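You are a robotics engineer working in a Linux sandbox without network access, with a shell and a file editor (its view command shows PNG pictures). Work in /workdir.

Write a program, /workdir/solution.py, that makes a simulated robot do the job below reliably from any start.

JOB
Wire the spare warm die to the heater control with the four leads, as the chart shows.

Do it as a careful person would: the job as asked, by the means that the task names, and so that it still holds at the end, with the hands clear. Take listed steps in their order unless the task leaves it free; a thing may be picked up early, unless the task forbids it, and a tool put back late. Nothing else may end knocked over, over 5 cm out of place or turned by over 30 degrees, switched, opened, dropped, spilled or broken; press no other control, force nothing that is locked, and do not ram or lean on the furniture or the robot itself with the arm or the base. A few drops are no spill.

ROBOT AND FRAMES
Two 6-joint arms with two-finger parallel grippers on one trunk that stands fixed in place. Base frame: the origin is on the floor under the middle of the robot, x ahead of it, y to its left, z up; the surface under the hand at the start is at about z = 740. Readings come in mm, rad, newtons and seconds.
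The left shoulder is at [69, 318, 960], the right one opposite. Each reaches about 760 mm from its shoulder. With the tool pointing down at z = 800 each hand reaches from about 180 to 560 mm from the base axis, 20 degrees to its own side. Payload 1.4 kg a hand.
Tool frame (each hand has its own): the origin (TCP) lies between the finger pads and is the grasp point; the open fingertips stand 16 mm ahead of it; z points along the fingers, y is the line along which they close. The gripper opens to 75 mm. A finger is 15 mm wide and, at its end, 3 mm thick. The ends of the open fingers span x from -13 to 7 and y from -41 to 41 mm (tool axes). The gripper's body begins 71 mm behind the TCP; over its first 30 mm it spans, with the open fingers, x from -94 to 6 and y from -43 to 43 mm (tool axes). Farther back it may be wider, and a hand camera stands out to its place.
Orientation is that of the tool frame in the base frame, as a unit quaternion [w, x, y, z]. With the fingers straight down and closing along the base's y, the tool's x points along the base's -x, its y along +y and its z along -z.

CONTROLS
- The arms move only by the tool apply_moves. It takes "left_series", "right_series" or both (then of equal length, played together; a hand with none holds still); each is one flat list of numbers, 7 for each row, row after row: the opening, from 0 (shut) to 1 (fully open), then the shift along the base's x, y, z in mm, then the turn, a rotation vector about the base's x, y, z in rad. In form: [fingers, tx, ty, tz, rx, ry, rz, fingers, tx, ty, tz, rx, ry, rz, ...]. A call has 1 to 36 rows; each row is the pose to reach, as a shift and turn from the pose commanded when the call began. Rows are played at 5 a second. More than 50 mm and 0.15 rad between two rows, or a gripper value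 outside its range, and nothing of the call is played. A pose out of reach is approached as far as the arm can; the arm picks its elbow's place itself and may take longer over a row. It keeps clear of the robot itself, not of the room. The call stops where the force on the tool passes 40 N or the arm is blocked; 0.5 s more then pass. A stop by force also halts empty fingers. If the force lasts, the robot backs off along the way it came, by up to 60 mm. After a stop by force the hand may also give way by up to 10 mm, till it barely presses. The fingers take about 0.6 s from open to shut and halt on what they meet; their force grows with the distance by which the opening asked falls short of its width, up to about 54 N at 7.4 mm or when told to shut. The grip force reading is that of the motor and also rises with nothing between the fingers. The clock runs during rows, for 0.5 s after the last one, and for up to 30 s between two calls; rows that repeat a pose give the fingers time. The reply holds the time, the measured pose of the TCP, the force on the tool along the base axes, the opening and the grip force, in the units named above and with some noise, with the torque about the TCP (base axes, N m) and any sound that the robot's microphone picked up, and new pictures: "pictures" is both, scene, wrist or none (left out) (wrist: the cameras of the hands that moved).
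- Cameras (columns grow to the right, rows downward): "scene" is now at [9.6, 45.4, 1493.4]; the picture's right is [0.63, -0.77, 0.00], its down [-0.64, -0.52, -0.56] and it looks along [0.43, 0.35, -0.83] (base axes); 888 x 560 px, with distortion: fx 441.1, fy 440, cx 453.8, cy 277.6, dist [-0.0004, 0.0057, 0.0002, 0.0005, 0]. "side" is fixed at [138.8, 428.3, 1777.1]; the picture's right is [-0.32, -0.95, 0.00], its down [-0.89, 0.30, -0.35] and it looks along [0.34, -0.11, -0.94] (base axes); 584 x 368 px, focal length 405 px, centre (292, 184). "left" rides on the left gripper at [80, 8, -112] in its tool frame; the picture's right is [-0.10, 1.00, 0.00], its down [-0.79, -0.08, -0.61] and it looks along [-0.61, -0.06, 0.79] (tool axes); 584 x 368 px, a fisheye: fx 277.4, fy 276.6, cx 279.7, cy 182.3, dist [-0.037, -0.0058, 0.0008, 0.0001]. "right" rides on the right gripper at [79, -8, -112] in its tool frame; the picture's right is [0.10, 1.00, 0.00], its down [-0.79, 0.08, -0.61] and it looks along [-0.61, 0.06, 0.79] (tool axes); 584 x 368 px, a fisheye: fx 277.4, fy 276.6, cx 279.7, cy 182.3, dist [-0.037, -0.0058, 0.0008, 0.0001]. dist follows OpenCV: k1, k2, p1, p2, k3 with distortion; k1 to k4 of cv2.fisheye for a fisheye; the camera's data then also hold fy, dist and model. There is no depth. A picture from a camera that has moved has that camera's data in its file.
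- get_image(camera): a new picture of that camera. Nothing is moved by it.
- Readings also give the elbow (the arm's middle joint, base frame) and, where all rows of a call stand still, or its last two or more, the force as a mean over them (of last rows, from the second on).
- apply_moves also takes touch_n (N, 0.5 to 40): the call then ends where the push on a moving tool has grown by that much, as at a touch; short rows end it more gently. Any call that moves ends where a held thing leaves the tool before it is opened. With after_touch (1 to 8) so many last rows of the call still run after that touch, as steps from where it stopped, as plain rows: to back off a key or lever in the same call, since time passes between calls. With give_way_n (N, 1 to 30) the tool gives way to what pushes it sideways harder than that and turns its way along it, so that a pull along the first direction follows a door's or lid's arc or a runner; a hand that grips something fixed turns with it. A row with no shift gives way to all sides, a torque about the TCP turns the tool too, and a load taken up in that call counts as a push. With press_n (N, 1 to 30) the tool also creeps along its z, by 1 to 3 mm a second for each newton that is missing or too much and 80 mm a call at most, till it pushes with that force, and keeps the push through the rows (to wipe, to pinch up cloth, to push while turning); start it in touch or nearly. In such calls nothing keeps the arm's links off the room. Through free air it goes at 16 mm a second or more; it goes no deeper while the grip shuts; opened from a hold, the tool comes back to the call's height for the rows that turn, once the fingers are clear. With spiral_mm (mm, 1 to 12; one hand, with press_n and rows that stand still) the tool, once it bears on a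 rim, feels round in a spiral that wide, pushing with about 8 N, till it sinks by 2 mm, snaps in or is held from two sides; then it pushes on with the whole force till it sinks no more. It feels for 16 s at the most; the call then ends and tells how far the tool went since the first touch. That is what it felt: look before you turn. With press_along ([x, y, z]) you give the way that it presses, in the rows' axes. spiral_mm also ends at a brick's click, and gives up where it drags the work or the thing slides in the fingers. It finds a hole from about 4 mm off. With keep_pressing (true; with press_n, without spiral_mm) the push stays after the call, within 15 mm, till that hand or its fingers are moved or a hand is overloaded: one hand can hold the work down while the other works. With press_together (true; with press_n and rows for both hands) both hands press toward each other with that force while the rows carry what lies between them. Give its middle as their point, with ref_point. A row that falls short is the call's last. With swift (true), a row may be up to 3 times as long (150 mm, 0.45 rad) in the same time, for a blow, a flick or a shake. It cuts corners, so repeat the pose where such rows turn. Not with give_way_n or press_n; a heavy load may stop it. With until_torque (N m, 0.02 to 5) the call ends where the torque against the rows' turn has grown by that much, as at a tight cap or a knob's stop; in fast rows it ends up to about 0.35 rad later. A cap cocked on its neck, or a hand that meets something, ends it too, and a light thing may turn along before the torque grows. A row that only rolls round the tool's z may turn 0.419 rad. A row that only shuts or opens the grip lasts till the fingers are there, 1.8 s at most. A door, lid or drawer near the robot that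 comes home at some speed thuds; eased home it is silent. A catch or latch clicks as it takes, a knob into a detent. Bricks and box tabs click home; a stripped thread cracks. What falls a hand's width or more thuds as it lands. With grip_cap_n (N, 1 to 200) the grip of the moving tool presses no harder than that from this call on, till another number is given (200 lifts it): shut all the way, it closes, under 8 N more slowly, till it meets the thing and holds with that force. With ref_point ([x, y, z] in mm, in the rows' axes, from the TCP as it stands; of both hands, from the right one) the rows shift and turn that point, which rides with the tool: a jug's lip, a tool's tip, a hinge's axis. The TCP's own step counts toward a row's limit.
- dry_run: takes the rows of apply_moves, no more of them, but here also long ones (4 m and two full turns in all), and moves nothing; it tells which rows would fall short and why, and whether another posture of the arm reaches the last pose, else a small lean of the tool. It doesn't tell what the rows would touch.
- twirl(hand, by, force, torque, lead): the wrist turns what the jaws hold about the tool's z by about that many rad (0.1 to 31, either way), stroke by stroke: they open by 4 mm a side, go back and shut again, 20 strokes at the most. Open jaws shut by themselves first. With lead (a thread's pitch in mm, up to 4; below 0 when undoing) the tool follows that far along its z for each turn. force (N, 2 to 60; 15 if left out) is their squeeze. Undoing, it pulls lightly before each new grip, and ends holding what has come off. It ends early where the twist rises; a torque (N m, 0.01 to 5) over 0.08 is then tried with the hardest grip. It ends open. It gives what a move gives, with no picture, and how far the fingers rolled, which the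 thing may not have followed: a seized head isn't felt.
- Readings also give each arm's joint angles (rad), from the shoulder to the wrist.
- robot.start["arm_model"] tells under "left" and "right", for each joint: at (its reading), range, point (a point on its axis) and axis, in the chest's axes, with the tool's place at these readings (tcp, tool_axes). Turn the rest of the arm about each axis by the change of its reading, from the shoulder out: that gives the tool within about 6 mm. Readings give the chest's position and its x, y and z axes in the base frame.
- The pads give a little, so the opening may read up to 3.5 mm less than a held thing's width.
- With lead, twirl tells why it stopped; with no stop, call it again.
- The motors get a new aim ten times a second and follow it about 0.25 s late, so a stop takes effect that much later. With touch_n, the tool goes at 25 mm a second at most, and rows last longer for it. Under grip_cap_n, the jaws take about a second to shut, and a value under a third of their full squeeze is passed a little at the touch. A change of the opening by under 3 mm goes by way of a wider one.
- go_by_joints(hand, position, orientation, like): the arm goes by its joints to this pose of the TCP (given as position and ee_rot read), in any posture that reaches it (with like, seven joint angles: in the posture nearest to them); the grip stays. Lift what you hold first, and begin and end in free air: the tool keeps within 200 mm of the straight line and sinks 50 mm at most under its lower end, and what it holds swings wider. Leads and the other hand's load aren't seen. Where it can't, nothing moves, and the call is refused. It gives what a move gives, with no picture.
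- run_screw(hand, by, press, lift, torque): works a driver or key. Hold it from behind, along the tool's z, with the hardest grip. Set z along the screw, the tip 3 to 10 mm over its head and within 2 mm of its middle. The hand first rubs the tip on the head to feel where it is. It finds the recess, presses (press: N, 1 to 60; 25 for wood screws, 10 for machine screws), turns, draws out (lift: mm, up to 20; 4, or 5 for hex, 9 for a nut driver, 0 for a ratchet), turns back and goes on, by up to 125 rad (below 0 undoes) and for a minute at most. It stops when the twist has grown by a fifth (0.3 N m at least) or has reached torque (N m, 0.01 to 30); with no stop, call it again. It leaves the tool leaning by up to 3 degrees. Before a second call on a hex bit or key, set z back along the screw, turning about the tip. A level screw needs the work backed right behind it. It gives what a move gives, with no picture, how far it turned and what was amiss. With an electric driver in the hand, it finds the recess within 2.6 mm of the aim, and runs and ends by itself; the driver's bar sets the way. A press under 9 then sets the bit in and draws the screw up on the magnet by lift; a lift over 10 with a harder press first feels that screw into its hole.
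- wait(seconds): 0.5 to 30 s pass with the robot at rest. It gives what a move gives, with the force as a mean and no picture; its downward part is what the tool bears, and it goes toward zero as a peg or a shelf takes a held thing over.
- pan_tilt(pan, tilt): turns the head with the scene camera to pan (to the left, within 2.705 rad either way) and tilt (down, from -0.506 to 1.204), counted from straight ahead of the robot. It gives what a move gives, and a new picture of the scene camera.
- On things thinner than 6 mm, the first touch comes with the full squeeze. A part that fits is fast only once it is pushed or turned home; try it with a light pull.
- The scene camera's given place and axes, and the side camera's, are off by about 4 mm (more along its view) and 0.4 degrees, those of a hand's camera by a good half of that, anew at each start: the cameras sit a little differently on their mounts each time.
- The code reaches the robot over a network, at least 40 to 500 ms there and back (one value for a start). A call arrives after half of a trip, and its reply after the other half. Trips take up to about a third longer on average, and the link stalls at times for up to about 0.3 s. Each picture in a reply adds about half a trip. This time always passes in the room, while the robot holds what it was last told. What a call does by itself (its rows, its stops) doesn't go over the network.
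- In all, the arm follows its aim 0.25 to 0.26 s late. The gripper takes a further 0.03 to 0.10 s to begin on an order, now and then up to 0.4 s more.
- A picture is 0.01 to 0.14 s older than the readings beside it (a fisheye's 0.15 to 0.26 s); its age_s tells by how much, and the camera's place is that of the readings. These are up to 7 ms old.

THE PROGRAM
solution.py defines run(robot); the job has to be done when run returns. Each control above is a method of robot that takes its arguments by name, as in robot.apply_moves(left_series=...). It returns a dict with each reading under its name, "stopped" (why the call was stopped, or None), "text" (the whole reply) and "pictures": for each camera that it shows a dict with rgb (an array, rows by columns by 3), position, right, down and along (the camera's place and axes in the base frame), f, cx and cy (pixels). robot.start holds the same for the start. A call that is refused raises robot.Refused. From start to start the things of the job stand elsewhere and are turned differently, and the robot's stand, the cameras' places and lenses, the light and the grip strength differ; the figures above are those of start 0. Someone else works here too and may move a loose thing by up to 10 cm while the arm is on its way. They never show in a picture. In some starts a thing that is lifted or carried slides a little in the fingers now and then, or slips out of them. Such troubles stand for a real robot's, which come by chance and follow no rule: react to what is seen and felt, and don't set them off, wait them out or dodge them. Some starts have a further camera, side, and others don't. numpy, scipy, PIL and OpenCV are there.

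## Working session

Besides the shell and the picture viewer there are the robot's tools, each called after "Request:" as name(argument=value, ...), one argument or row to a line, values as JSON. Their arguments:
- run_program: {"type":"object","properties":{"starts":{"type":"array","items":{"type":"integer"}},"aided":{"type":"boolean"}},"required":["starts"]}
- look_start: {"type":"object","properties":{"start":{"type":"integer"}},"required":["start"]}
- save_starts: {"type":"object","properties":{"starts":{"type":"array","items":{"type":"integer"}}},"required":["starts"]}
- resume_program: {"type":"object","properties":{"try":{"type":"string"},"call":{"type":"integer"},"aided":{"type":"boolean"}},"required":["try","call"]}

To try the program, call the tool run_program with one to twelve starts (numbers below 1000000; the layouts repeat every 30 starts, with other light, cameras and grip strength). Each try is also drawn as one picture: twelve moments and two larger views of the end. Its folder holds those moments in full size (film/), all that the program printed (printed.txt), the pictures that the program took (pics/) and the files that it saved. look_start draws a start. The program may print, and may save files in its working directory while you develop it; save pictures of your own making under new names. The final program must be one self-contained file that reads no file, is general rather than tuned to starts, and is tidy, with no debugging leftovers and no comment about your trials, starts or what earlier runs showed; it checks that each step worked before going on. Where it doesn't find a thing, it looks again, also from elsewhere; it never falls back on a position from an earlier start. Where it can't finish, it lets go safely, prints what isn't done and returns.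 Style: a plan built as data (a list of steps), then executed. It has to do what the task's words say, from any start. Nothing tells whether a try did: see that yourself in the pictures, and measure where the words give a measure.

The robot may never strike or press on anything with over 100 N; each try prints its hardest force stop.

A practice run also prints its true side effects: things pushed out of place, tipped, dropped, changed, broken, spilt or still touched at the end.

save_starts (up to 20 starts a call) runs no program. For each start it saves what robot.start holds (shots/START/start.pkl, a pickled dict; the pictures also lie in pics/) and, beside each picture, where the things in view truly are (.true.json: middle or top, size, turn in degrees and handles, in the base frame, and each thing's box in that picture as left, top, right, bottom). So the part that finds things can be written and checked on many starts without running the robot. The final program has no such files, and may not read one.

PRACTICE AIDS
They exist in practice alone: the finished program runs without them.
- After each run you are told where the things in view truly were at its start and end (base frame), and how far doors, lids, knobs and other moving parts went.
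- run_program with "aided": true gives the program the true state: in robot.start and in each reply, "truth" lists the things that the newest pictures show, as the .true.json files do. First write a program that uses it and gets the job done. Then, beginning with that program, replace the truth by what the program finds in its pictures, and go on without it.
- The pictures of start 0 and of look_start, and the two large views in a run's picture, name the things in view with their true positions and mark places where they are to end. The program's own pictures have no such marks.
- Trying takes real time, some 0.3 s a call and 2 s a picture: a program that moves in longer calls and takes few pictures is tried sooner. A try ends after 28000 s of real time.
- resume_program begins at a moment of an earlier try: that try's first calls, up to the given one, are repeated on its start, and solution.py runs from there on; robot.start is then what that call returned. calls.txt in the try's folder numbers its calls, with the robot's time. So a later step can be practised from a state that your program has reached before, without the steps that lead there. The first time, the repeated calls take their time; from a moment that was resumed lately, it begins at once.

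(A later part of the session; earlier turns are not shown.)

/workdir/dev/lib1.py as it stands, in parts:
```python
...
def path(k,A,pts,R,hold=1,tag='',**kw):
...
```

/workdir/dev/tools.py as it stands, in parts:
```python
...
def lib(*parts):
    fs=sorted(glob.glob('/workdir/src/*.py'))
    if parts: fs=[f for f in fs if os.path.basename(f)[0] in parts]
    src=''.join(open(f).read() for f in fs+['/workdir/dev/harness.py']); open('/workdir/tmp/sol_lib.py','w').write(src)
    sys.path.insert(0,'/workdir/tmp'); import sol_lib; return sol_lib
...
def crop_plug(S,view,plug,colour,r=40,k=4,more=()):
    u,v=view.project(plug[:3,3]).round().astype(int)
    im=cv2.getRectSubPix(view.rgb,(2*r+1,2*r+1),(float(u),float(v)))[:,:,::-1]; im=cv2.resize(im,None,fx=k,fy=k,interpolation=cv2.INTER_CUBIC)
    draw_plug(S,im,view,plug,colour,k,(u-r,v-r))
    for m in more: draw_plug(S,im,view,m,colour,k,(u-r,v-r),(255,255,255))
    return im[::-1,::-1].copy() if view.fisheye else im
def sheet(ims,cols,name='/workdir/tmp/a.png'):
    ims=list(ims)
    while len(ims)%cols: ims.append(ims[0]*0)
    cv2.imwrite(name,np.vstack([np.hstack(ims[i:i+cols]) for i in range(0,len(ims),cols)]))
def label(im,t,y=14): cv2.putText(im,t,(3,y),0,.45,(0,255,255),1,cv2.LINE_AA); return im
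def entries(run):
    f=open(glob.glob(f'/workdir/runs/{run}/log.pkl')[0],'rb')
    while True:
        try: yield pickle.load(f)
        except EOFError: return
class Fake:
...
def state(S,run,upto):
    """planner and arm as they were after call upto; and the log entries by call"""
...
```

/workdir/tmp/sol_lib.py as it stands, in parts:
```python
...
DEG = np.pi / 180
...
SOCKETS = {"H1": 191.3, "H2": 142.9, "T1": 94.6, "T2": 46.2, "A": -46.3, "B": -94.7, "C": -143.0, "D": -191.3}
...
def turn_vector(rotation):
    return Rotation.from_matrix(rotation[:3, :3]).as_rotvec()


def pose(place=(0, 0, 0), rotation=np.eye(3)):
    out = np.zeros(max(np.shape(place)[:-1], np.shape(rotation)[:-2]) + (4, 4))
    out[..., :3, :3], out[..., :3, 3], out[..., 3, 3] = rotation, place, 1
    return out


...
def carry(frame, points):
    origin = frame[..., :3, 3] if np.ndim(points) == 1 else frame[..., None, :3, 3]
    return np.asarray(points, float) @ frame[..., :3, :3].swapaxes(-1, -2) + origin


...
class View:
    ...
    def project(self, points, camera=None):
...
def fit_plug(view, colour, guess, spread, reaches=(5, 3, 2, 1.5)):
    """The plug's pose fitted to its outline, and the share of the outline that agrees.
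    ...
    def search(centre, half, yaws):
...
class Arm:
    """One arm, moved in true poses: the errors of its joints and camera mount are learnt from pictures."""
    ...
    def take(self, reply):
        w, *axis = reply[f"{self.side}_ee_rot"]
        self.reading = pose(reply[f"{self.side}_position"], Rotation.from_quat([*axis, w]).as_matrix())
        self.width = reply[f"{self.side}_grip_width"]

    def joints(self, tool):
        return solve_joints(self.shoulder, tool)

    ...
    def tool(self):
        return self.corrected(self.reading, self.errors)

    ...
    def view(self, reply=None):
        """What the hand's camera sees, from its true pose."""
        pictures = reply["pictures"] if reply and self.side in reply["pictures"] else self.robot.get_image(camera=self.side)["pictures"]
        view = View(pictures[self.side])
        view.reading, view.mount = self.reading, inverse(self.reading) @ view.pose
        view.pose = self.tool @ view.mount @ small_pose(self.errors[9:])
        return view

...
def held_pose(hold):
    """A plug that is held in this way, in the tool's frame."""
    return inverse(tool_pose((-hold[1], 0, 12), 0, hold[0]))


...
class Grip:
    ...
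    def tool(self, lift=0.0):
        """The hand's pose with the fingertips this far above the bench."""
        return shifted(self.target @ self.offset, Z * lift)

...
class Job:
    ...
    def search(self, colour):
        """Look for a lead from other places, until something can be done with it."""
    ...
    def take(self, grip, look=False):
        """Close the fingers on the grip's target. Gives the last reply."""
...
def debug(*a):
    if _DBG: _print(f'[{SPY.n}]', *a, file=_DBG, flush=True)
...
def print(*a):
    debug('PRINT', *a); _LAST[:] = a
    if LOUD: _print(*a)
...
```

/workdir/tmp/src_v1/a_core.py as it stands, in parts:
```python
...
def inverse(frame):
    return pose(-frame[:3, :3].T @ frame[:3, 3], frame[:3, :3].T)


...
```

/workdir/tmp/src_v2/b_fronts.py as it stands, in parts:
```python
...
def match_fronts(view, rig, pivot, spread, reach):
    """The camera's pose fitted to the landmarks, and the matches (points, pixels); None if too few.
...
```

```bash
cd /workdir; python3 dev/sum.py 024
```

```text
024_start0 37:P b>T2 * 72:C b 90:P b>B * 128:P g>T1 * 161:P g>D 172:slid2.8 * 199:P r>H1 207:slid2.8 * 227:P r>C * 258:P o>H2 * 284:P o>A 295:slid3.1 * 315:<<All four leads are plugged in as the chart shows.>>

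024_start1 33:M g 48:P g>T1 * 84:C g 102:P g>D * 137:P b>T2 * 172:C b 190:P b>B 201:slid5.3 * 224:P r>H1 * 253:C r 308:STOP  stopped in row 4 (left hand): the force on the tool passed  308:<<the arm did not get where it was sent>> 314:P r>C 325:slid2.6 * 345:P o>H2 * 372:P o>A 383:slid3.1 * 401:<<All four leads are plugged in as the chart shows.>>

024_start15 32:C g 49:P g>D 49:risk21 57:<<the green plug does not sit well in the fingers>> 65:C g 65:risk36 78:risk32 83:P g>D 83:risk21 * 116:C g 129:risk20 135:C g 171:M g 189:<<Could not plug in the green lead: it is put off>> 189:P r>C * 218:M r 223:STOP  stopped in row 3 (left hand): the force on the tool passed  234:C r 266:P r>H1 roll35 273:risk20 360:<<the red plug did not go into H1>> 360:risk20 369:P r>H1 369:risk16 roll35 376:risk18 464:<<the red plug did not go into H1>> 464:risk16 473:P r>H1 473:risk19 roll35 480:risk18 576:<<the red plug did not go into H1>> 576:risk17 585:P r>H1 585:risk17 roll35 592:risk19 684:<<the red plug did not go into H1>> 684:risk16 693:<<Could not plug in the red lead: it is put off>> 693:P b>B 693:risk21

024_start19 33:C g 45:risk14 51:P g>T1 57:STOP  stopped in row 4 (left hand): the force on the tool passed  58:risk13 * 88:C g 88:risk14 104:P g>D 104:risk17 roll-15 * 141:P b>T2 151:slid3.2 * 229:P b>B 229:risk19 237:<<the blue lead is not properly in the fingers>> 239:risk14 244:P b>B 244:risk20 252:<<the blue lead is not properly in the fingers>> 254:risk14 259:C b 259:risk25 270:<<the arm did not get where it was sent>> 275:STOP  stopped in row 17 (left hand): the force on the tool passed 275:<<the arm did not get where it was sent>> 280:C b 280:risk23 293:risk24 298:P b>B 298:risk21 * 331:M r 331:risk15 348:P r>C 348:risk37 roll-5 * 380:M r 398:P r>H1 * 428:P o>A 428:risk45 * 458:C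 o 468:SLIP 468:<<the arm did not get where it was sent>> 475:M o 488:risk22 493:C o 493:risk22 512:P o>H2 524:slid2.9 546:<<All four leads are plugged in as the chart shows.>>
```

```bash
cd /workdir; dev/seg 024_start15 266 312 150; grep approach runs/024_start15/debug.txt | cut -c1-60 | tr '\n' ';'; echo; dev/seg 024_start19 512 546 150
```

```text
[266] survey {'red': (1, 47), 'orange': (2, 46), 'green': (1, 43), 'blue': (2, 43)}
[266]   PLUG red [-196. -174.  -59.] -> H1 style 30 0 0 (0.0, 0.0)
[269]      fits [1.0, 1.0, 0.98]
[269]      plug seen [-1.4  0.4  0.3] -2 1.3 1.0
[270]      fits [1.0, 1.0, 0.85]
[270]      plug seen [-0.3 -0.2 -0.4] 0 1.17 1.0
[272]      down [ 0.3 -1.1  4.2]
[273]      shut 13.2
[273]      held [ 2.4  0.9 -1.8] 0.98 roll 35
[273] route risk 20.1
[276]      refit [ 3.7 -0.6 -1. ] [-1.3 -3.3 -0.1] 0.98 2.4
[279]       push 0.0 [-12.4   1.2  -1.9] ([277.0, 376.0, 784.0], 89)
[280]       push 0 [-10.8   2.4  -1.6] ([277.0, 377.0, 785.0], 89)
[281]       push 0 [-10.6   2.3  -1.7] ([277.0, 378.0, 786.0], 89)
[282]       push 3 [-7.2  3.   0.1] ([279.0, 380.0, 787.0], 90)
[283]       push 3 [-6.7  3.3 -0.4] ([279.0, 380.0, 788.0], 90)
[284]       push 6 [-6.9  3.7 -0. ] ([279.0, 380.0, 788.0], 90)
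[285]       push 9 [-6.9  4.1  0.2] ([279.0, 380.0, 788.0], 89)
[286]       push 12 [-6.8  3.9  0.1] ([279.0, 380.0, 788.0], 89)
[287]       push 15 [-6.6  4.4  0.2] ([279.0, 380.0, 788.0], 89)
[288]       push 0 [-8.   3.6  0.8] ([279.0, 379.0, 788.0], 89)
[289]       push -0.0 [-13.4   3.1   0.1] ([275.0, 377.0, 787.0], 90)
[290]       push -0.0 [-18.7   2.4   0.5] ([272.0, 372.0, 787.0], 90)
[291]       push 0 [-20.8   2.    0.8] ([271.0, 371.0, 787.0], 90)
[292]      refit [ 3.6 -0.3 -1.5] [-1.3 -3.6  0.5] 1.0 1.7
[295]       push 0.0 [-10.5   1.2  -0.3] ([278.0, 375.0, 788.0], 90)
[296]       push 0 [-7.3  0.9  0.2] ([281.0, 377.0, 789.0], 90)
[297]       push 0 [-6.5  1.9 -1.4] ([280.0, 379.0, 788.0], 89)
[298]       push 3 [-6.   1.8 -1.2] ([280.0, 379.0, 788.0], 89)
[299]       push 6 [-5.7  2.5 -1.1] ([280.0, 379.0, 789.0], 89)
[300]       push 9 [-5.5  2.8 -1.2] ([279.0, 379.0, 789.0], 89)
[301]       push 12 [-5.4  2.9 -1. ] ([279.0, 379.0, 789.0], 89)
[302]       push 15 [-5.4  3.  -0.9] ([279.0, 379.0, 789.0], 88)
[303]       push 18 [-5.3  3.  -1.4] ([279.0, 379.0, 789.0], 88)
[304]       push 21 [-5.2  3.1 -1.2] ([279.0, 379.0, 789.0], 88)
[305]       push 0 [-7.   1.6 -0.7] ([280.0, 378.0, 788.0], 89)
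[306]       push -0.0 [-10.9   0.6  -1.2] ([278.0, 376.0, 787.0], 89)
[307]       push -0.0 [-15.4  -0.3  -0.8] ([275.0, 372.0, 787.0], 89)
[308]       push -0.0 [-20.7   0.9  -1.8] ([270.0, 370.0, 787.0], 89)
[309]       push 0 [-21.6   0.4  -1.1] ([270.0, 369.0, 787.0], 89)
[310]      refit [ 5.2 -0.3 -2. ] [-0.3 -4.2  0.8] 1.0 2.1
[28] approach H1 1.71 16 35 18.0;[28] approach C 0.0 10 0 22.0;[28] approach H2 0.26 10 15 22.0;[28] approach A 0.0 10 0 22.0;[28] approach T1 0.0 10 0 42.0;[28] approach D 0.0 10 0 42.0;[28] approach T2 0.0 10 0 42.0;[28] approach B 0.0 10 0 42.0;
[512] survey {'red': (0, 40), 'orange': (1, 55), 'green': (0, 44), 'blue': (0, 41)}
[512]   PLUG orange [-298.  116. -165.] -> H2 style 37 -13 12 (0.49, 0.0)
[516]      fits [1.0, 0.98, 1.0]
[516]      plug seen [ 1.8  0.  -0.9] 4 1.22 1.0
[517]      fits [0.88, 0.83, 0.92]
[517]      plug seen [-2.  -6.6 -4.3] 0 1.09 0.88
[519]      down [0.5 0.6 5.1]
[520]      shut 12.9
[520]      held [ 0.3  0.6 -4. ] 0.8 roll 0
[524]      refit [-1.6 -1.2  0.4] [ 0.7 -2.2  0.2] 1.0 2.9
[527]       push 0.0 [-11.    0.9  -0.9] ([378.0, 270.0, 787.0], 87)
[528]       push 0 [-6.8  1.  -0.2] ([381.0, 274.0, 787.0], 87)
[529]       push 0 [-5.2 -1.1 -1.2] ([384.0, 274.0, 787.0], 86)
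[530]       push 0 [-3.8 -0.7 -1. ] ([385.0, 274.0, 787.0], 86)
[531]       push 3 [-1.5  0.2 -0.8] ([386.0, 276.0, 787.0], 86)
[532]       push 3 [-1.1  0.3 -1.2] ([386.0, 276.0, 787.0], 86)
[533]       push 6 [ 0.8  1.2 -0.9] ([387.0, 277.0, 787.0], 86)
[534]       push 6 [ 0.8  1.2 -0.8] ([387.0, 277.0, 787.0], 86)
[535]       push 9 [ 2.   1.4 -1.1] ([388.0, 277.0, 786.0], 86)
[536]       push 12 [ 3.   2.3 -0.6] ([388.0, 278.0, 786.0], 87)
[537]       push 15 [ 4.3  2.6 -0.7] ([389.0, 278.0, 786.0], 87)
[538]       push 18 [ 4.8  3.1 -0.5] ([389.0, 278.0, 786.0], 87)
[539]       push 21 [ 5.1  3.9 -0.7] ([389.0, 278.0, 786.0], 87)
[540]       push 0 [ 1.9 -0.2 -1.4] ([389.0, 278.0, 786.0], 87)
[546] survey {'red': (0, 39), 'orange': (0, 51), 'green': (0, 44), 'blue': (0, 40)}
[546] PRINT All four leads are plugged in as the chart shows.
```

```bash
cd /workdir; dev/seg 024_start19 141 229 120 | grep -v "push -" | cut -c1-100; dev/seg 024_start15 313 360 100 | grep -E "push (0.0|6|9) "
```

```text
[141] survey {'red': (2, 45), 'orange': (2, 49), 'green': (0, 48), 'blue': (2, 43)}
[141]   PLUG blue [-54. 338.  93.] -> T2 style 37 13 -24 (0.94, 0.0)
[144]      fits [0.93, 0.88, 0.93]
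[144]      plug seen [-0.3  4.6 -2.6] 1 1.24 0.93
[145]      fits [0.96, 0.78, 0.68]
[145]      plug seen [-0.2  2.2 -2.9] 1 1.18 0.96
[147]      down [ 0.2 -0.2  3.9]
[148]      shut 13.1
[148]      held [ 0.4  0.8 -2. ] 0.9 roll 0
[151]      refit [ 2.7 -1.6 -1.6] [ 0.8 -2.2 -0.2] 1.0 3.2
[154]       push 0.0 [-31.4   0.1  -0.4] ([439.0, 193.0, 787.0], 87)
[155]       push 0 [-28.9   1.4  -0.4] ([440.0, 196.0, 787.0], 87)
[156]       push 0 [-26.1   1.7   0.1] ([442.0, 198.0, 788.0], 87)
[157]       push 0 [-23.7   1.1   0.5] ([444.0, 199.0, 788.0], 87)
[158]       push 0 [-21.8   1.4   0.8] ([445.0, 200.0, 788.0], 87)
[159]       push 0 [-21.4   1.3   0.6] ([445.0, 200.0, 788.0], 87)
[160]       push 3 [-19.3   1.7  -0.1] ([447.0, 201.0, 787.0], 87)
[161]       push 3 [-15.6   1.1  -0.6] ([450.0, 204.0, 787.0], 87)
[162]       push 3 [-12.7   1.3  -0.6] ([452.0, 206.0, 787.0], 87)
[163]       push 3 [-12.3   1.9  -0.8] ([451.0, 206.0, 787.0], 87)
[164]       push 6 [-11.1   2.6  -0.4] ([452.0, 206.0, 787.0], 87)
[165]       push 9 [-10.1   3.4  -0.4] ([452.0, 207.0, 787.0], 87)
[166]       push 12 [-5.7  4.2 -0.5] ([455.0, 209.0, 787.0], 87)
[167]       push 12 [-3.1  4.3 -0.9] ([457.0, 211.0, 786.0], 87)
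[168]       push 12 [-2.6  4.7 -0.5] ([457.0, 211.0, 786.0], 87)
[169]       push 15 [-1.9  5.5 -0.5] ([457.0, 211.0, 787.0], 87)
[170]       push 18 [-0.9  6.3 -0.1] ([457.0, 211.0, 787.0], 87)
[171]       push 21 [-0.2  6.9 -0.2] ([457.0, 212.0, 787.0], 87)
[172]       push 0 [-4.4  0.6 -0.9] ([457.0, 212.0, 787.0], 87)
[178]       push 0 [-57.2  -1.3   0.8] ([422.0, 175.0, 788.0], 87)
[179]      refit [-0.1  0.2 -0. ] [ 0.4  0.2 -0.1] 1.0 0.4
[182]       push 0.0 [-30.5  -0.9   2. ] ([441.0, 193.0, 793.0], 88)
[183]       push 0 [-26.8   0.1   1.3] ([442.0, 195.0, 792.0], 88)
[184]       push 0 [-23.    0.5   1.7] ([445.0, 199.0, 792.0], 88)
[185]       push 0 [-22.6   1.    0.5] ([445.0, 199.0, 791.0], 87)
[186]       push 3 [-21.6   1.8   0.6] ([445.0, 199.0, 791.0], 87)
[187]       push 6 [-20.8   2.6   0.2] ([445.0, 199.0, 791.0], 87)
[188]       push 9 [-20.    3.7   0.4] ([445.0, 199.0, 791.0], 87)
[189]       push 12 [-19.4   4.3   0.7] ([445.0, 199.0, 791.0], 87)
[190]       push 15 [-18.6   5.3   0.7] ([445.0, 199.0, 791.0], 87)
[191]       push 18 [-18.2   6.4   0.7] ([445.0, 199.0, 791.0], 87)
[192]       push 21 [-17.4   7.3   0.5] ([445.0, 199.0, 791.0], 87)
[193]       push 0 [-22.    0.8  -0.3] ([445.0, 199.0, 790.0], 87)
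[198]       push 0 [-40.   -1.6  -1.4] ([435.0, 187.0, 789.0], 87)
[199]      refit [ 0.4  0.1 -0. ] [ 0.4  0.1 -0.2] 1.0 0.5
[202]       push 0.0 [-29.4   2.1  -0.8] ([439.0, 195.0, 785.0], 88)
[203]       push 0 [-25.9   2.3  -0.4] ([441.0, 198.0, 786.0], 88)
[204]       push 0 [-22.3   2.   -0.4] ([444.0, 200.0, 786.0], 88)
[205]       push 0 [-19.5   0.2   0. ] ([447.0, 201.0, 786.0], 87)
[206]       push 0 [-16.5   1.1   0.2] ([449.0, 203.0, 786.0], 87)
[207]       push 0 [-13.    0.7  -0.1] ([451.0, 205.0, 786.0], 88)
[208]       push 0 [-12.8   1.4   0.1] ([451.0, 206.0, 786.0], 88)
[209]       push 3 [-11.    2.1   0.8] ([452.0, 206.0, 786.0], 87)
[210]       push 3 [-10.6   2.3   0.1] ([452.0, 207.0, 786.0], 87)
[211]       push 6 [-8.7  2.9  0.2] ([453.0, 208.0, 786.0], 88)
[212]       push 6 [-5.4  2.5  0.2] ([456.0, 210.0, 786.0], 88)
[213]       push 6 [-3.5  2.8  0.2] ([457.0, 211.0, 786.0], 88)
[214]       push 6 [-3.4  2.8  0.3] ([457.0, 211.0, 786.0], 88)
[215]       push 9 [-2.8  3.9  0.3] ([457.0, 211.0, 786.0], 88)
[216]       push 12 [-1.9  4.5  0.9] ([457.0, 211.0, 786.0], 87)
[217]       push 15 [-0.4  5.6  0.6] ([457.0, 212.0, 786.0], 88)
[218]       push 15 [-0.3  5.5  0.6] ([457.0, 212.0, 786.0], 88)
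[219]       push 18 [1.6 6.1 0.3] ([459.0, 213.0, 786.0], 88)
[220]       push 18 [1.6 6.1 0.4] ([459.0, 213.0, 786.0], 88)
[221]    .. heard: snap
[221]       push 21 [11.5  5.9  0.2] ([466.0, 220.0, 785.0], 89)
[222]       push 15 [11.3  5.4 -0. ] ([466.0, 220.0, 786.0], 88)
[223]       push 0 [ 8.   0.8 -0.3] ([466.0, 220.0, 786.0], 88)
[229] survey {'red': (2, 45), 'orange': (2, 48), 'green': (0, 44), 'blue': (1, 40)}
[229]   PLUG blue [ -36. -172.  -54.] -> B style 37 13 0 (0.92, 0.0)
[229] route risk 18.6
[313]       push 0.0 [-11.3  -0.5   1.1] ([279.0, 373.0, 784.0], 90)
[317]       push 6 [-6.9  3.7  2.8] ([279.0, 378.0, 788.0], 89)
[318]       push 9 [-5.6  4.4  3.5] ([280.0, 378.0, 789.0], 89)
[331]       push 0.0 [-9.3 -0.   0.5] ([278.0, 377.0, 785.0], 90)
[335]       push 6 [-6.5  0.3  0.8] ([280.0, 378.0, 786.0], 89)
[336]       push 9 [-6.3 -0.   0.6] ([280.0, 378.0, 786.0], 89)
[346]       push 0.0 [-11.8  -0.    0.3] ([280.0, 372.0, 786.0], 89)
[351]       push 6 [-6.4  2.8  1.4] ([282.0, 377.0, 789.0], 88)
[352]       push 9 [-6.2  3.1  1. ] ([282.0, 377.0, 789.0], 88)
```

```bash
cd /workdir; cat > tmp/t1.py <<'E'
import sys,re; sys.path.insert(0,'dev')
from tools import *
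S=lib(); DEG=S.DEG; np.set_printoptions(precision=1,suppress=True,linewidth=190)
p,arm,log=state(S,'024_start19',148)
print([t for t in log[154][2]['truth'] if 'blue' in t['name']])
print(log[147][2]['text'][:900])
E
python3 tmp/t1.py
```

```text
[{'name': 'blue lead', 'centre': [406.0, 86.0, 765.0], 'corners': [[307.0, 75.0, 780.0], [572.0, 51.0, 747.0], [572.0, 51.0, 747.0], [359.0, 132.0, 795.0]], 'top_z': 804.0}, {'name': 'blue plug', 'centre': [439.0, 193.0, 787.0], 'size': [14.0, 14.0, 70.0], 'yaw': 61.0, 'tilt': 87, 'foot_top_z': [778.0, 796.0]}, {'name': 'blue plug', 'centre': [605.0, 45.0, 747.0], 'size': [14.0, 14.0, 70.0], 'yaw': -62.0, 'tilt': 90, 'foot_top_z': [740.0, 754.0]}]
time_s: 318.9
left_position: [229.1, 396.0, 758.6]
left_ee_rot: [-0.119, 0.797, -0.507, -0.306]
left_contact_force: [-1.4, -0.3, 8.9]
left_moment: [0.05, -0.01, -0.02]
left_grip_width: 33.8
left_grip_force: 0.1
left_joint angles: [-0.204, 0.386, 0.0, 2.475, 0.6, 2.171, 1.902]
left_elbow: [177.0, 323.8, 1205.1]
right_position: [-11.4, -603.8, 1018.0]
right_ee_rot: [0.047, 0.779, 0.623, -0.061]
right_contact_force: [0.5, -0.3, 0.0]
right_moment: [0.01, 0.02, 0.0]
right_grip_width: 19.6
right_grip_force: 0.1
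right_joint angles: [-1.799, 0.192, 0.0, 1.447, 1.349, 1.573, -0.007]
right_elbow: [44.0, -369.2, 1218.9]
left joints allow a turn about the tool's z of: [4.189, 0.0]
chest position: [-0.0, -0.2, 960.0]
chest axes: [[1.0, 0.0, 0.0001], [0.0, 1.0, 0.0001], [-0.0001, -0.0001, 1.0]]
head pan, tilt: [0.309, 0.948]
stops so far: 1, the hardest at 40 N
```

```bash
cd /workdir; cat > tmp/t2.py <<'E'
import sys,re; sys.path.insert(0,'dev')
from tools import *
S=lib(); DEG=S.DEG; np.set_printoptions(precision=1,suppress=True,linewidth=190)
for pat in sys.argv[1:]:
 for d in sorted(glob.glob(f'runs/{pat}*')):
    run=d.split('/')[-1]; L=open(d+'/debug.txt').read().split('\n'); ev=[]; cur=None
    for l in L:
        m=re.match(r'\[(\d+)\]\s*(.*)',l)
        if not m: continue
        n,t=int(m.group(1)),m.group(2); A=lambda t:[np.array(a.split(),float) for a in re.findall(r'\[([-\d.e ]+)\]',t)]
        if t.startswith('PLUG'): cur=dict(c=t.split()[1],s=re.search(r'-> (\w+)',t).group(1),style=[int(x) for x in re.search(r'style (\S+) (\S+) (\S+)',t).groups()],push=[]); ev.append(cur)
        elif t.startswith(('CABLE','MOVE')): cur=None
        elif cur is None: continue
        elif t.startswith('down'): cur['down']=A(t)[0]
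        elif t.startswith('shut'): cur['shut']=n
        elif t.startswith('held'): cur['held']=A(t)[0]
        elif t.startswith('refit') and 'refit' not in cur: cur['refit']=A(t); cur['rn']=n; cur['used']=float(t.split()[-1])>=2.5
        elif t.startswith('push'): cur['push'].append((n,A(t)[0]))
        elif 'snap' in t: cur['snap']=n
    ev=[e for e in ev if e['push']]; want={n for e in ev for n in (e['shut'],e['push'][0][0])}; R={}
    for n,t,x in entries(run):
        if t=='start': arm=S.Arm(Fake(x),'left')
        elif t=='survey': arm.errors=x[1]; rig=x[0]
        elif t=='apply_moves' and n in want: arm.take(x[1]); R[n]=arm.tool,x[1]['truth'],x[1]['left_contact_force']
    for e in ev:
        pit=lambda T:np.arcsin(np.clip((T@S.held_pose((e['style'][0]*DEG,0)))[2,0],-1,1))/DEG
        def tp(n):
            T,tr,_=R[n]; c=[t for t in tr if t['name']==e['c']+' plug']; return min(c,key=lambda t:np.linalg.norm(t['centre']-T[:3,3])) if c else dict(tilt=0)
        a,b=e['shut'],e['push'][0][0]; end=[p for n,p in e['push'] if n>=e.get('snap',1e9)]
        print(run[2:3],run[9:],e['s'].ljust(2),e['style'],'dn %.0f Fz %.0f'%(e['down'][2],R[a][2][2]),'up@shut %.1f'%pit(R[a][0]),tp(a)['tilt'],'up@in %.1f'%pit(R[b][0]),tp(b)['tilt'],'held',e['held'][[0,2]],'refit',e['refit'][0][[0,2]],e['refit'][1][1],'U'*e['used'],'n',len(e['push']),'home',end[-1] if end else None)
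E
python3 tmp/t2.py 024 023
```

```text
4 0 T2 [37, 0, -12] dn 2 Fz 4 up@shut -0.1 89 up@in -0.3 90 held [0.5 1.7] refit [ 1.1 -0.9] -1.4  n 17 home [ 2.3  0.6 -0.7]
4 0 B  [37, 0, 24] dn 2 Fz 6 up@shut -0.6 91 up@in -0.5 91 held [-0.9  2.7] refit [-1.1  0. ] -1.4  n 19 home [ 3.3 -0.2 -1.9]
4 0 T1 [37, -13, -24] dn 3 Fz 8 up@shut -0.1 90 up@in 0.1 91 held [-1.2 -0.8] refit [ 1.9 -0.7] -2.4  n 15 home [ 2.6  0.6 -1.5]
4 0 D  [37, 13, 0] dn 2 Fz 6 up@shut -0.5 91 up@in -4.1 88 held [-2.  -0.2] refit [ 2.7 -1.7] -3.6 U n 18 home [ 4.1 -0.2 -1.7]
4 0 H1 [37, 0, 0] dn 2 Fz 5 up@shut -0.3 91 up@in -4.7 87 held [-1.   2.3] refit [ 3.6 -1.8] -3.8 U n 12 home [ 4.  -2.1 -2. ]
4 0 C  [37, 0, 0] dn 1 Fz 6 up@shut -0.0 90 up@in -0.6 91 held [-2.8  2. ] refit [-1.2  0.2] -0.8  n 11 home [ 2.4  0.6 -0.6]
4 0 H2 [37, 0, 0] dn 0 Fz 6 up@shut -0.3 91 up@in -0.5 91 held [-1.4  3.4] refit [ 2.9 -1.5] -1.1  n 9 home [-1.8  2.4 -0.1]
4 0 A  [37, 0, 0] dn 1 Fz 8 up@shut -0.1 90 up@in -1.3 90 held [-0.6  2.5] refit [ 1.6 -1.7] -1.6 U n 12 home [ 2.7  0.1 -1.9]
4 1 T1 [37, 0, 0] dn 0 Fz 4 up@shut -0.2 90 up@in -0.3 91 held [-0.1  3.1] refit [ 2.6 -1.8] -0.7  n 18 home [ 1.2  1.  -0.9]
4 1 D  [37, 0, 0] dn 1 Fz 5 up@shut -0.6 89 up@in -0.6 89 held [0.4 3. ] refit [ 2.9 -1. ] -0.2  n 16 home [ 1.1 -0.3 -1. ]
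4 1 T2 [37, 0, 0] dn 1 Fz 4 up@shut -0.4 90 up@in -0.4 90 held [3.5 2.6] refit [ 0.2 -0.8] 0.3  n 17 home [ 3.4  1.2 -1. ]
4 1 B  [37, 0, 0] dn -0 Fz 4 up@shut -0.5 90 up@in -3.3 88 held [ 1.9 -0.7] refit [1.  2.4] -3.3 U n 15 home [ 2.5 -0.5 -0.2]
4 1 H1 [37, 0, 0] dn 1 Fz 5 up@shut -0.5 90 up@in -0.6 90 held [0.8 2.7] refit [ 1.5 -0.6] -1.8  n 12 home [ 2.1  0.4 -0.9]
4 1 C  [37, 0, 0] dn 0 Fz 3 up@shut -0.1 90 up@in -3.5 89 held [-0.8  3.7] refit [ 3.6 -1.9] -3.0 U n 11 home [ 3.6  2.2 -1.5]
4 1 H2 [37, 0, 0] dn 1 Fz 6 up@shut -0.6 90 up@in -0.2 91 held [3.8 2.3] refit [ 0.1 -0.6] -1.5  n 10 home [ 3.5 -0.7 -0.9]
4 1 A  [37, 0, 0] dn 1 Fz 5 up@shut -0.2 90 up@in -3.4 88 held [-0.1  3.1] refit [ 2.9 -1.9] -2.8 U n 10 home [ 3.6 -0.9 -1.1]
4 15 D  [37, 0, 0] dn 3 Fz 5 up@shut -0.5 90 up@in -0.1 91 held [0.5 0.2] refit [ 3.9 -0.6] -1.1  n 14 home [ 1.1  0.6 -0.5]
4 15 C  [37, 0, 0] dn 3 Fz 6 up@shut -0.1 90 up@in -0.7 92 held [0.7 0.3] refit [ 3.1 -0.7] -3.5  n 11 home [ 0.5  1.3 -0.9]
4 15 H1 [30, 0, 0] dn 4 Fz 5 up@shut -0.1 89 up@in 0.1 89 held [ 2.4 -1.8] refit [ 3.7 -1. ] -3.3  n 70 home None
4 15 H1 [30, 0, 0] dn 4 Fz 9 up@shut -0.1 90 up@in -0.3 90 held [ 0.5 -2.1] refit [ 2.7 -0.9] -2.7  n 71 home None
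4 15 H1 [30, 0, 0] dn 5 Fz 8 up@shut -0.1 90 up@in -1.3 88 held [-0.6 -2.7] refit [-0.3 -0.1] -1.4  n 79 home None
4 15 H1 [30, 0, 0] dn 4 Fz 10 up@shut -0.4 90 up@in -0.4 90 held [ 1.2 -2.8] refit [ 0.8 -0.4] -3.0  n 75 home None
4 19 T1 [37, -13, 0] dn 4 Fz 0 up@shut 0.0 91 up@in -0.8 90 held [-0.8 -2.1] refit [-1.9  0.2] -1.4  n 20 home [ 5.5  1.4 -1.6]
4 19 D  [37, 0, 0] dn 3 Fz 6 up@shut -0.4 88 up@in 0.0 89 held [ 1.5 -0.7] refit [-0.8  0. ] -0.3  n 18 home [ 5.6 -1.  -1.7]
4 19 T2 [37, 13, -24] dn 4 Fz 6 up@shut -0.0 90 up@in -3.0 87 held [ 0.4 -2. ] refit [ 2.7 -1.6] -2.2 U n 64 home [ 8.   0.8 -0.3]
4 19 B  [37, 0, 0] dn 3 Fz 6 up@shut -0.2 90 up@in -0.8 89 held [-0.7 -0.2] refit [ 2.5 -0.6] -0.1  n 15 home [ 2.6  0.1 -0.1]
4 19 C  [37, 0, 0] dn 2 Fz 4 up@shut 0.1 90 up@in -0.3 90 held [ 0.7 -0.4] refit [-0.2 -0.6] -1.7  n 12 home [ 4.   0.1 -0.8]
4 19 H1 [37, 0, -24] dn 4 Fz 8 up@shut 0.3 90 up@in -0.8 89 held [-1.1 -0.1] refit [-0.1 -0.2] -1.7  n 13 home [ 2.8  0.2 -0.5]
4 19 A  [37, 0, 0] dn 2 Fz 5 up@shut -0.6 90 up@in -0.5 90 held [-0.9  0.6] refit [ 2.1 -0.9] -1.5  n 11 home [-0.1  0.2  0.3]
4 19 H2 [37, -13, 12] dn 5 Fz 8 up@shut 0.2 89 up@in -1.7 87 held [ 0.3 -4. ] refit [-1.6  0.4] -2.2 U n 14 home None
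3 15 D  [37, 23, 0] dn 3 Fz 8 up@shut -0.5 90 up@in -1.2 90 held [-1.2 -7.4] refit [ 1.8 -0.8] -2.2  n 10 home [ 3.4  1.3 -0.8]
3 15 T1 [37, 0, -24] dn 4 Fz 11 up@shut 0.3 89 up@in -0.3 89 held [-0.6 -0.7] refit [-1.6  0.3] -1.1  n 17 home [ 2.2 -1.9 -1.6]
3 15 B  [37, 0, 0] dn 2 Fz 5 up@shut -0.4 90 up@in -0.3 88 held [0.5 1.2] refit [ 4.9 -1.6] 0.8  n 16 home [-1.2  0.6  0.8]
3 15 T2 [37, 0, -12] dn 2 Fz 7 up@shut -0.4 92 up@in -1.1 91 held [-1.7  0.8] refit [ 2.9 -1.5] -2.5  n 15 home [ 0.2 -1.2 -0.6]
3 15 A  [37, 0, 0] dn 3 Fz 6 up@shut -0.3 90 up@in -0.4 90 held [-1.   1.1] refit [ 1.3 -0. ] -1.3  n 11 home [-0.4 -0.6  0.2]
3 15 C  [37, 0, 0] dn 3 Fz 7 up@shut 0.0 90 up@in -0.4 90 held [-2.1  0.4] refit [ 2.6 -0.6] -2.3  n 12 home [1.1 0.2 0.1]
3 19 T2 [37, 12, -24] dn 4 Fz 10 up@shut -0.1 90 up@in -3.1 87 held [-0.8 -2.4] refit [ 2.6 -2.1] -1.8 U n 63 home [ 7.4  0.9 -0.6]
3 19 B  [37, 0, 0] dn 3 Fz 7 up@shut -0.6 90 up@in -0.7 90 held [ 1.1 -0.4] refit [ 2.4 -1.5] -2.5  n 15 home [ 3.6 -0.6 -1. ]
3 19 T1 [37, 12, -24] dn 5 Fz 7 up@shut 0.1 90 up@in -1.2 88 held [-0.7 -2.1] refit [-2.5  0.9] 1.5  n 21 home [ 5.   0.8 -1.6]
3 19 D  [37, 0, 0] dn 3 Fz 5 up@shut -0.3 90 up@in -0.9 90 held [-0.7 -0.3] refit [ 1.2 -1. ] -1.1  n 14 home [ 2.7 -2.5 -0.2]
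3 19 H1 [37, 12, -24] dn 4 Fz 7 up@shut -0.2 89 up@in -0.8 89 held [ 0.1 -2.4] refit [0.3 0. ] -0.9  n 10 home [ 2.2 -1.3 -0.9]
3 19 C  [37, 0, 12] dn 4 Fz 5 up@shut -0.5 90 up@in -1.0 90 held [-2.6 -0.7] refit [ 1.3 -0.7] -2.5  n 12 home [ 3.5 -1.  -0.5]
3 19 A  [37, 0, 0] dn 2 Fz 3 up@shut -0.6 90 up@in -0.5 90 held [5.2 0.1] refit [ 1.6 -1.3] -1.6  n 11 home [ 2.2 -0.9  0.9]
```

```bash
cd /workdir; cat > tmp/t3.py <<'E'
import sys,re; sys.path.insert(0,'dev')
from tools import *
S=lib(); DEG=S.DEG; np.set_printoptions(precision=1,suppress=True,linewidth=190); ims=[]
for pat in sys.argv[1:]:
 for d in sorted(glob.glob(f'runs/{pat}*')):
    run=d.split('/')[-1]; L=open(d+'/debug.txt').read().split('\n'); ev=[]; cur=None
    for l in L:
        m=re.match(r'\[(\d+)\]\s*(.*)',l)
        if not m: continue
        n,t=int(m.group(1)),m.group(2); A=lambda t:[np.array(a.split(),float) for a in re.findall(r'\[([-\d.e ]+)\]',t)]
        if t.startswith('PLUG'): cur=dict(c=t.split()[1],s=re.search(r'-> (\w+)',t).group(1),style=[int(x) for x in re.search(r'style (\S+) (\S+) (\S+)',t).groups()]); ev.append(cur)
        elif t.startswith(('CABLE','MOVE')): cur=None
        elif cur is None: continue
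        elif t.startswith('held'): cur['held']=A(t)[0]; cur['shut']=n
        elif t.startswith('refit') and 'rn' not in cur: cur['rn']=n
    ev=[e for e in ev if 'rn' in e]; want={n for e in ev for n in (e['shut'],e['rn'])}; R={}
    for n,t,x in entries(run):
        if t=='start': arm=S.Arm(Fake(x),'left')
        elif t=='survey': arm.errors=x[1]; rig=x[0]
        elif t=='apply_moves' and n in want: arm.take(x[1]); R[n]=arm.tool,arm.view(x[1])
    for e in ev:
        hold=[h for h in S.HOLDS if round(h[0]/DEG)==e['style'][0]][0]; held=S.held_pose(hold)@S.pose(e['held']); out=[]
        for n in (e['shut'],e['rn']):
            T,v=R[n]; g=T@held
            for spread in (np.r_[1.5,1,3,.5*DEG,.5*DEG,.5*DEG],np.r_[4, 1.5, 4, DEG, 6 * DEG, DEG]):
                seen,share=S.fit_plug(v,e['c'],g,spread,(8,5,3,2,1.5)); sl=S.inverse(g)@seen
                moved=np.abs(v.project(S.carry(seen,S.CORNERS))-v.project(S.carry(g,S.CORNERS))).max()
                out.append('%s %4.1f sh%.2f m%.1f'%(sl[:3,3],S.turn_vector(sl)[1]/DEG,share,moved))
        print(run[9:],e['s'].ljust(2),out[2].ljust(36),'| wide0',out[1][:22],'| wide1',out[3][:22])
        if len(ims)<12 and (e['s'],run[9:]) in (('B','1'),('T2','19'),('H1','15'),('H1','0'),('H2','19')) and not any(k==(e['s'],run) for k,_ in ims[2:]):
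            for n in (e['shut'],e['rn']): ims.append(((e['s'],run),label(crop_plug(S,R[n][1],R[n][0]@held,e['c'],40,4),f"{run} {n}")))
sheet([i for _,i in ims],4)
E
python3 tmp/t3.py 024
```

```text
0 T2 [-0.5 -0.9 -0.2] -0.2 sh1.00 m2.0    | wide0 [-0.1  0.   0. ] -0.5  | wide1 [ 0.8 -0.9 -0.7] -1.5 
0 B  [-2.1  0.2  0.5] -0.3 sh0.95 m1.0    | wide0 [-2.3  0.1  0.9]  0.2  | wide1 [-1.6  0.1  0.2] -1.3 
0 T1 [ 0.1 -0.8  0.1] -0.3 sh1.00 m1.6    | wide0 [-3.4  0.1  1.4]  2.2  | wide1 [ 1.5 -0.9 -0.6] -2.1 
0 D  [ 0.2 -0.  -0.3] -0.6 sh0.98 m0.8    | wide0 [-0.8  0.1  0.2] -1.2  | wide1 [ 2.4 -0.1 -1.4] -3.2 
0 H1 [ 0.  -1.  -0.2] -0.7 sh0.98 m2.2    | wide0 [ 0.5 -0.1 -0.3] -2.2  | wide1 [ 3.3 -1.2 -1.6] -4.4 
0 C  [-1.5 -0.   0.4] -0.3 sh1.00 m0.7    | wide0 [-2.2  0.2  0.8] -0.2  | wide1 [-1.2 -0.   0.2] -1.3 
0 H2 [ 1.1 -1.  -0.7] -0.2 sh1.00 m2.1    | wide0 [-0.4  0.   0.1] -0.7  | wide1 [ 2.8 -1.1 -1.4] -1.6 
0 A  [ 0.1  0.1 -1.2] -0.2 sh0.95 m2.3    | wide0 [-1.8  0.2  1.2]  4.2  | wide1 [ 1.3  0.1 -1.7] -1.3 
1 T1 [ 1.  -0.1 -1.2] -0.1 sh1.00 m1.6    | wide0 [ 0.4  0.1 -0.3] -1.3  | wide1 [ 2.7 -0.2 -1.8] -1.1 
1 D  [ 1.6  0.5 -0.5] -0.1 sh1.00 m1.5    | wide0 [-1.8  0.1  0.6] -0.5  | wide1 [ 2.9  0.5 -1. ] -0.8 
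1 T2 [ 0.2 -0.4 -0.9] -0.0 sh0.95 m1.4    | wide0 [ 2.4 -0.1 -1. ] -2.2  | wide1 [ 0.4 -0.4 -0.9] -0.4 
1 B  [-0.2  0.8  3. ] -0.6 sh0.92 m4.8    | wide0 [-2.8  0.1  2.3]  8.3  | wide1 [0.8 0.8 2.4] -3.2 sh0
1 H1 [ 0.2 -0.3 -0. ] -0.4 sh1.00 m0.6    | wide0 [ 0.8 -0.  -0.3] -1.4  | wide1 [ 1.6 -0.4 -0.6] -2.3 
1 C  [ 1.   0.9 -0.8] -0.7 sh1.00 m2.3    | wide0 [-1.   0.   0.3] -0.5  | wide1 [ 3.9  0.8 -2. ] -3.9 
1 H2 [-0.5 -0.2 -0.2] -0.5 sh0.97 m1.0    | wide0 [ 2.3 -0.1 -0.9] -2.9  | wide1 [ 0.4 -0.3 -0.7] -2.3 
1 A  [ 0.3  0.5 -0.8] -0.5 sh0.89 m1.6    | wide0 [-2.6  0.2  0.9]  0.2  | wide1 [ 2.9  0.3 -1.9] -3.2 
15 D  [ 1.9 -0.3  0.1] -0.1 sh0.97 m1.7    | wide0 [-1.   0.1 -0.4] -3.8  | wide1 [ 3.9 -0.5 -0.6] -1.3 
15 C  [ 0.9 -0.3  0.4] -0.6 sh0.97 m1.4    | wide0 [ 0.7 -0.  -0.5] -2.3  | wide1 [ 3.1 -0.5 -0.8] -4.2 
15 H1 [ 2.4 -0.6 -0.1] -0.4 sh0.95 m1.9    | wide0 [ 1.5 -0.1 -0.8] -1.2  | wide1 [ 4.2 -0.7 -1.3] -3.7 
15 H1 [0.9 0.  0.1] -0.6 sh0.98 m1.0       | wide0 [ 0.7 -0.  -0.5] -2.9  | wide1 [ 3.2 -0.1 -1.2] -3.7 
15 H1 [-0.5  0.1  0.1] -0.5 sh1.00 m0.5    | wide0 [ 1.3 -0.1 -0.9] -3.4  | wide1 [ 0.1  0.1 -0.3] -2.4 
15 H1 [-0.2  0.3  0.3] -0.6 sh0.98 m0.9    | wide0 [ 2.  -0.1 -1.1] -2.3  | wide1 [ 1.1  0.3 -0.5] -3.2 
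19 T1 [-2.  -0.6  0.3] -0.6 sh1.00 m1.5    | wide0 [ 0.2 -0.  -0.3] -2.3  | wide1 [-1.9 -0.6  0.1] -2.3 
19 D  [-0.7  0.   0. ] -0.1 sh1.00 m0.5    | wide0 [-0.5  0.   0.2]  0.4  | wide1 [-0.9  0.   0.1] -0.1 
19 T2 [ 0.5 -1.5 -0.6] -0.5 sh1.00 m2.7    | wide0 [ 0.3 -0.1 -0.2] -1.8  | wide1 [ 2.8 -1.6 -1.6] -3.0 
19 B  [ 1.3 -0.2 -0.1] -0.2 sh1.00 m0.7    | wide0 [ 0.3  0.  -0.2] -2.5  | wide1 [ 2.4 -0.3 -0.6] -1.1 
19 C  [-0.9 -0.3 -0.2] -0.4 sh1.00 m1.2    | wide0 [ 3.3 -0.3 -1.4] -2.6  | wide1 [-0.2 -0.3 -0.6] -1.9 
19 H1 [-0.7 -0.2  0.1] -0.5 sh0.98 m0.7    | wide0 [-0.5  0.   0.1] -1.1  | wide1 [-0.2 -0.3 -0.2] -2.2 
19 A  [ 0.6 -0.3 -0.2] -0.4 sh0.98 m0.8    | wide0 [ 0.2 -0.1 -0.3] -2.2  | wide1 [ 2.  -0.4 -0.8] -2.0 
19 H2 [-2.1 -1.2  0.8] -0.4 sh1.00 m2.7    | wide0 [-1.   0.   0.6]  2.4  | wide1 [-1.6 -1.2  0.5] -1.6 
```

View /workdir/tmp/a.png

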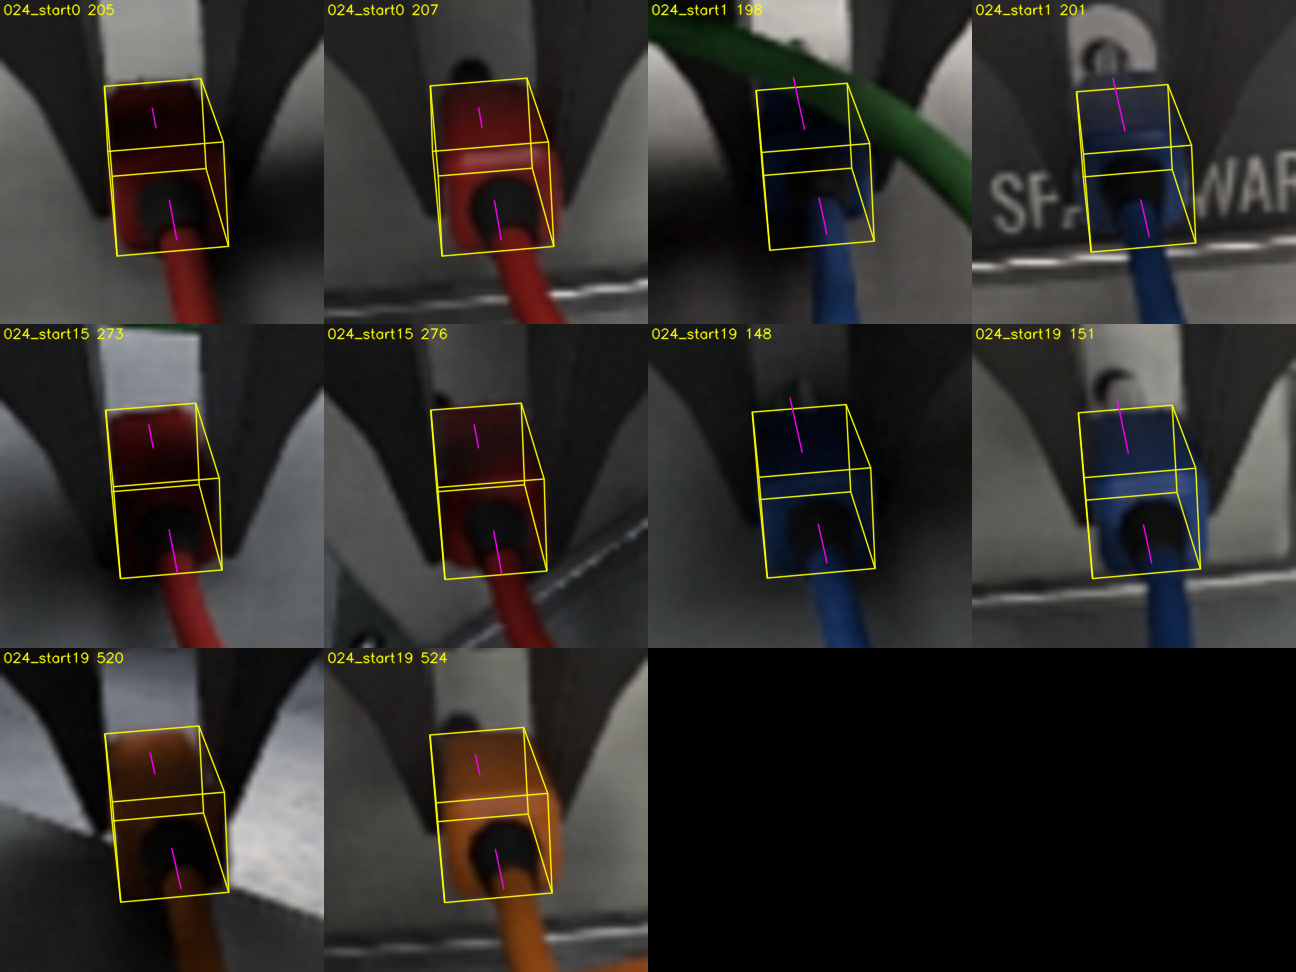

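```bash
cd /workdir; cat src/b_fronts.py | sed -n 40,125p; cat > tmp/t4.py <<'E'
import sys,re; sys.path.insert(0,'dev')
from tools import *
S=lib(); DEG=S.DEG; np.set_printoptions(precision=1,suppress=True,linewidth=190); ims=[]
run=sys.argv[1]
for n in map(int,sys.argv[2:]):
    p,arm,log=state(S,run,n); v=arm.view(log[n][2]); m=S.match_fronts(v,p.rig,arm.tool[:3,3],(3,.15*DEG),10)
    rig=v.pose@S.inverse(m[0])@p.rig; print(n,len(m[1]),(S.inverse(p.rig)@rig)[:3,3],S.carry(S.inverse(p.rig)@rig,(0,191.3,45)),S.carry(S.inverse(p.rig),m[1]).round().tolist(),np.abs(v.project(m[1],m[0])-m[2]).max(axis=1),arm.joints(arm.reading))
    k=2; im=cv2.resize(v.rgb[:,:,::-1],None,fx=k,fy=k,interpolation=cv2.INTER_CUBIC); im=(255*(im/255)**.6).astype(np.uint8)
    for r,c in ((p.rig,(0,0,255)),(rig,(0,255,0))):
        for u in v.project(S.carry(r,[(0,y,45) for y in S.SOCKETS.values()])): cv2.drawMarker(im,tuple(((u+.5)*k).astype(int)),c,0,9,1)
    for u in m[2]: cv2.circle(im,tuple(((u+.5)*k).astype(int)),5,(0,255,255),1)
    ims.append(im[::-1,::-1].copy())
sheet(ims,1)
E
python3 tmp/t4.py 024_start15 276
```

```text
def front_marks():
    """The landmarks on the fronts: their places in the rig's frame and their looks."""
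    marks = []

    def add(y, z, look):
        marks.append((np.array([0, y, z]), blur(look.astype(np.float32), 0.7 * FINE)))

    for name, y in SOCKETS.items():
        on_die = len(name) == 1
        radius = np.hypot(*grid(*((12.5, 12.5) if on_die else (8, 8)), FINE))
        add(y, SOCKET_HEIGHT, ramp(radius, 3.5, 4) - (0.75 * ramp(radius, 10.2, 10.7) if on_die else 0))
        for letter, offset in letters(name):
            look = ink(letter, *grid(11 if on_die else 7.5, 10.5, FINE))
            add(y - offset, LABEL_HEIGHT, look if on_die else -look)
    right, up = grid(8, 9.5, FINE)
    for side, y in ((1, SOCKETS["T2"] + 29.8), (-1, SOCKETS["T2"] - 22.2)):
        add(y, SOCKET_HEIGHT + 43.4, -ramp(side * right, -0.25, 0.25) * ramp(np.abs(up), 7.25, 6.75))
    return marks


MARKS = front_marks()


def mark_scores(view, camera, rig, reach):
    """For each landmark, how well it matches at each shift within reach of its expected place."""
    scores = []
    for place, look in MARKS:
        right, up = grid(look.shape[1] // 2 / FINE + reach, look.shape[0] // 2 / FINE + reach, FINE)
        pixels = view.project(carry(rig, place - right[..., None] * Y + up[..., None] * Z), camera)
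        scores.append(likeness(sample(view.grey, pixels), look, 1.5))
    return scores


def peak(score):
    """The best value of a score map and its offset from the middle in pixels (right, up); None on the rim."""
    row, col = np.unravel_index(score.argmax(), score.shape)
    if row in (0, score.shape[0] - 1) or col in (0, score.shape[1] - 1):
        return 0.0, None
    fine = [(line[0] - line[2]) / (2 * (line[0] - 2 * line[1] + line[2]) - 1e-9)
            for line in (score[row, col - 1:col + 2], score[row - 1:row + 2, col])]
    return score[row, col], np.array([col + fine[0] - score.shape[1] // 2, score.shape[0] // 2 - row - fine[1]])


def match_fronts(view, rig, pivot, spread, reach):
    """The camera's pose fitted to the landmarks, and the matches (points, pixels); None if too few.

    The pose may differ from view.pose by a shift and a turn about pivot, of about spread (mm, rad).
    """

    def camera_at(step):
        return pose(pivot) @ small_pose(step) @ pose(-pivot) @ view.pose

    camera = view.pose
    if reach > 5:
        best = 0
        for roll in (0, -3 * DEG, 3 * DEG):
            trial = camera_at(np.r_[0, 0, 0, rig[:3, 0] * roll])
            votes = sum(cv2.dilate(ramp(score, 0.55, 0.9), np.ones((9, 9))) for score in mark_scores(view, trial, rig, reach))
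            value, offset = peak(blur(votes, 3))
            if value > best:
                best, camera = value, shifted(trial, rig[:3, :3] @ (Y * offset[0] - Z * offset[1]) / FINE)
    start = np.r_[carry(camera @ inverse(view.pose), pivot) - pivot, turn_vector(camera @ inverse(view.pose))]
    for window, slack in ((5, 2.0), (4, 0.7), (2.5, 0.3)):
        points, pixels = [], []
        for (place, _), score in zip(MARKS, mark_scores(view, camera, rig, window)):
            value, offset = peak(score)
            if value > 0.72:
                points.append(carry(rig, place))
                pixels.append(view.project(carry(rig, place - (Y * offset[0] - Z * offset[1]) / FINE), camera))
        if len(points) < 4:
            return None
        points, pixels = np.array(points), np.array(pixels)
        start = robust_fit(lambda step: (view.project(points, camera_at(step)) - pixels).ravel() / slack, np.repeat(spread, 3), start)
        camera = camera_at(start)
    good = np.linalg.norm(view.project(points, camera) - pixels, axis=1) < 0.9
    return (camera, points[good], pixels[good]) if good.sum() >= 4 else None


276 4 [-0.1  1.2  1.2] [  0.1 192.4  46.7] [[-0.0, 46.0, 45.0], [-0.0, 53.0, 68.0], [-0.0, -46.0, 45.0], [-0.0, -95.0, 45.0]] [0.3 0.2 0.1 0.8] [-0.2  0.3  2.5  0.5 -0.7 -0.9]
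```

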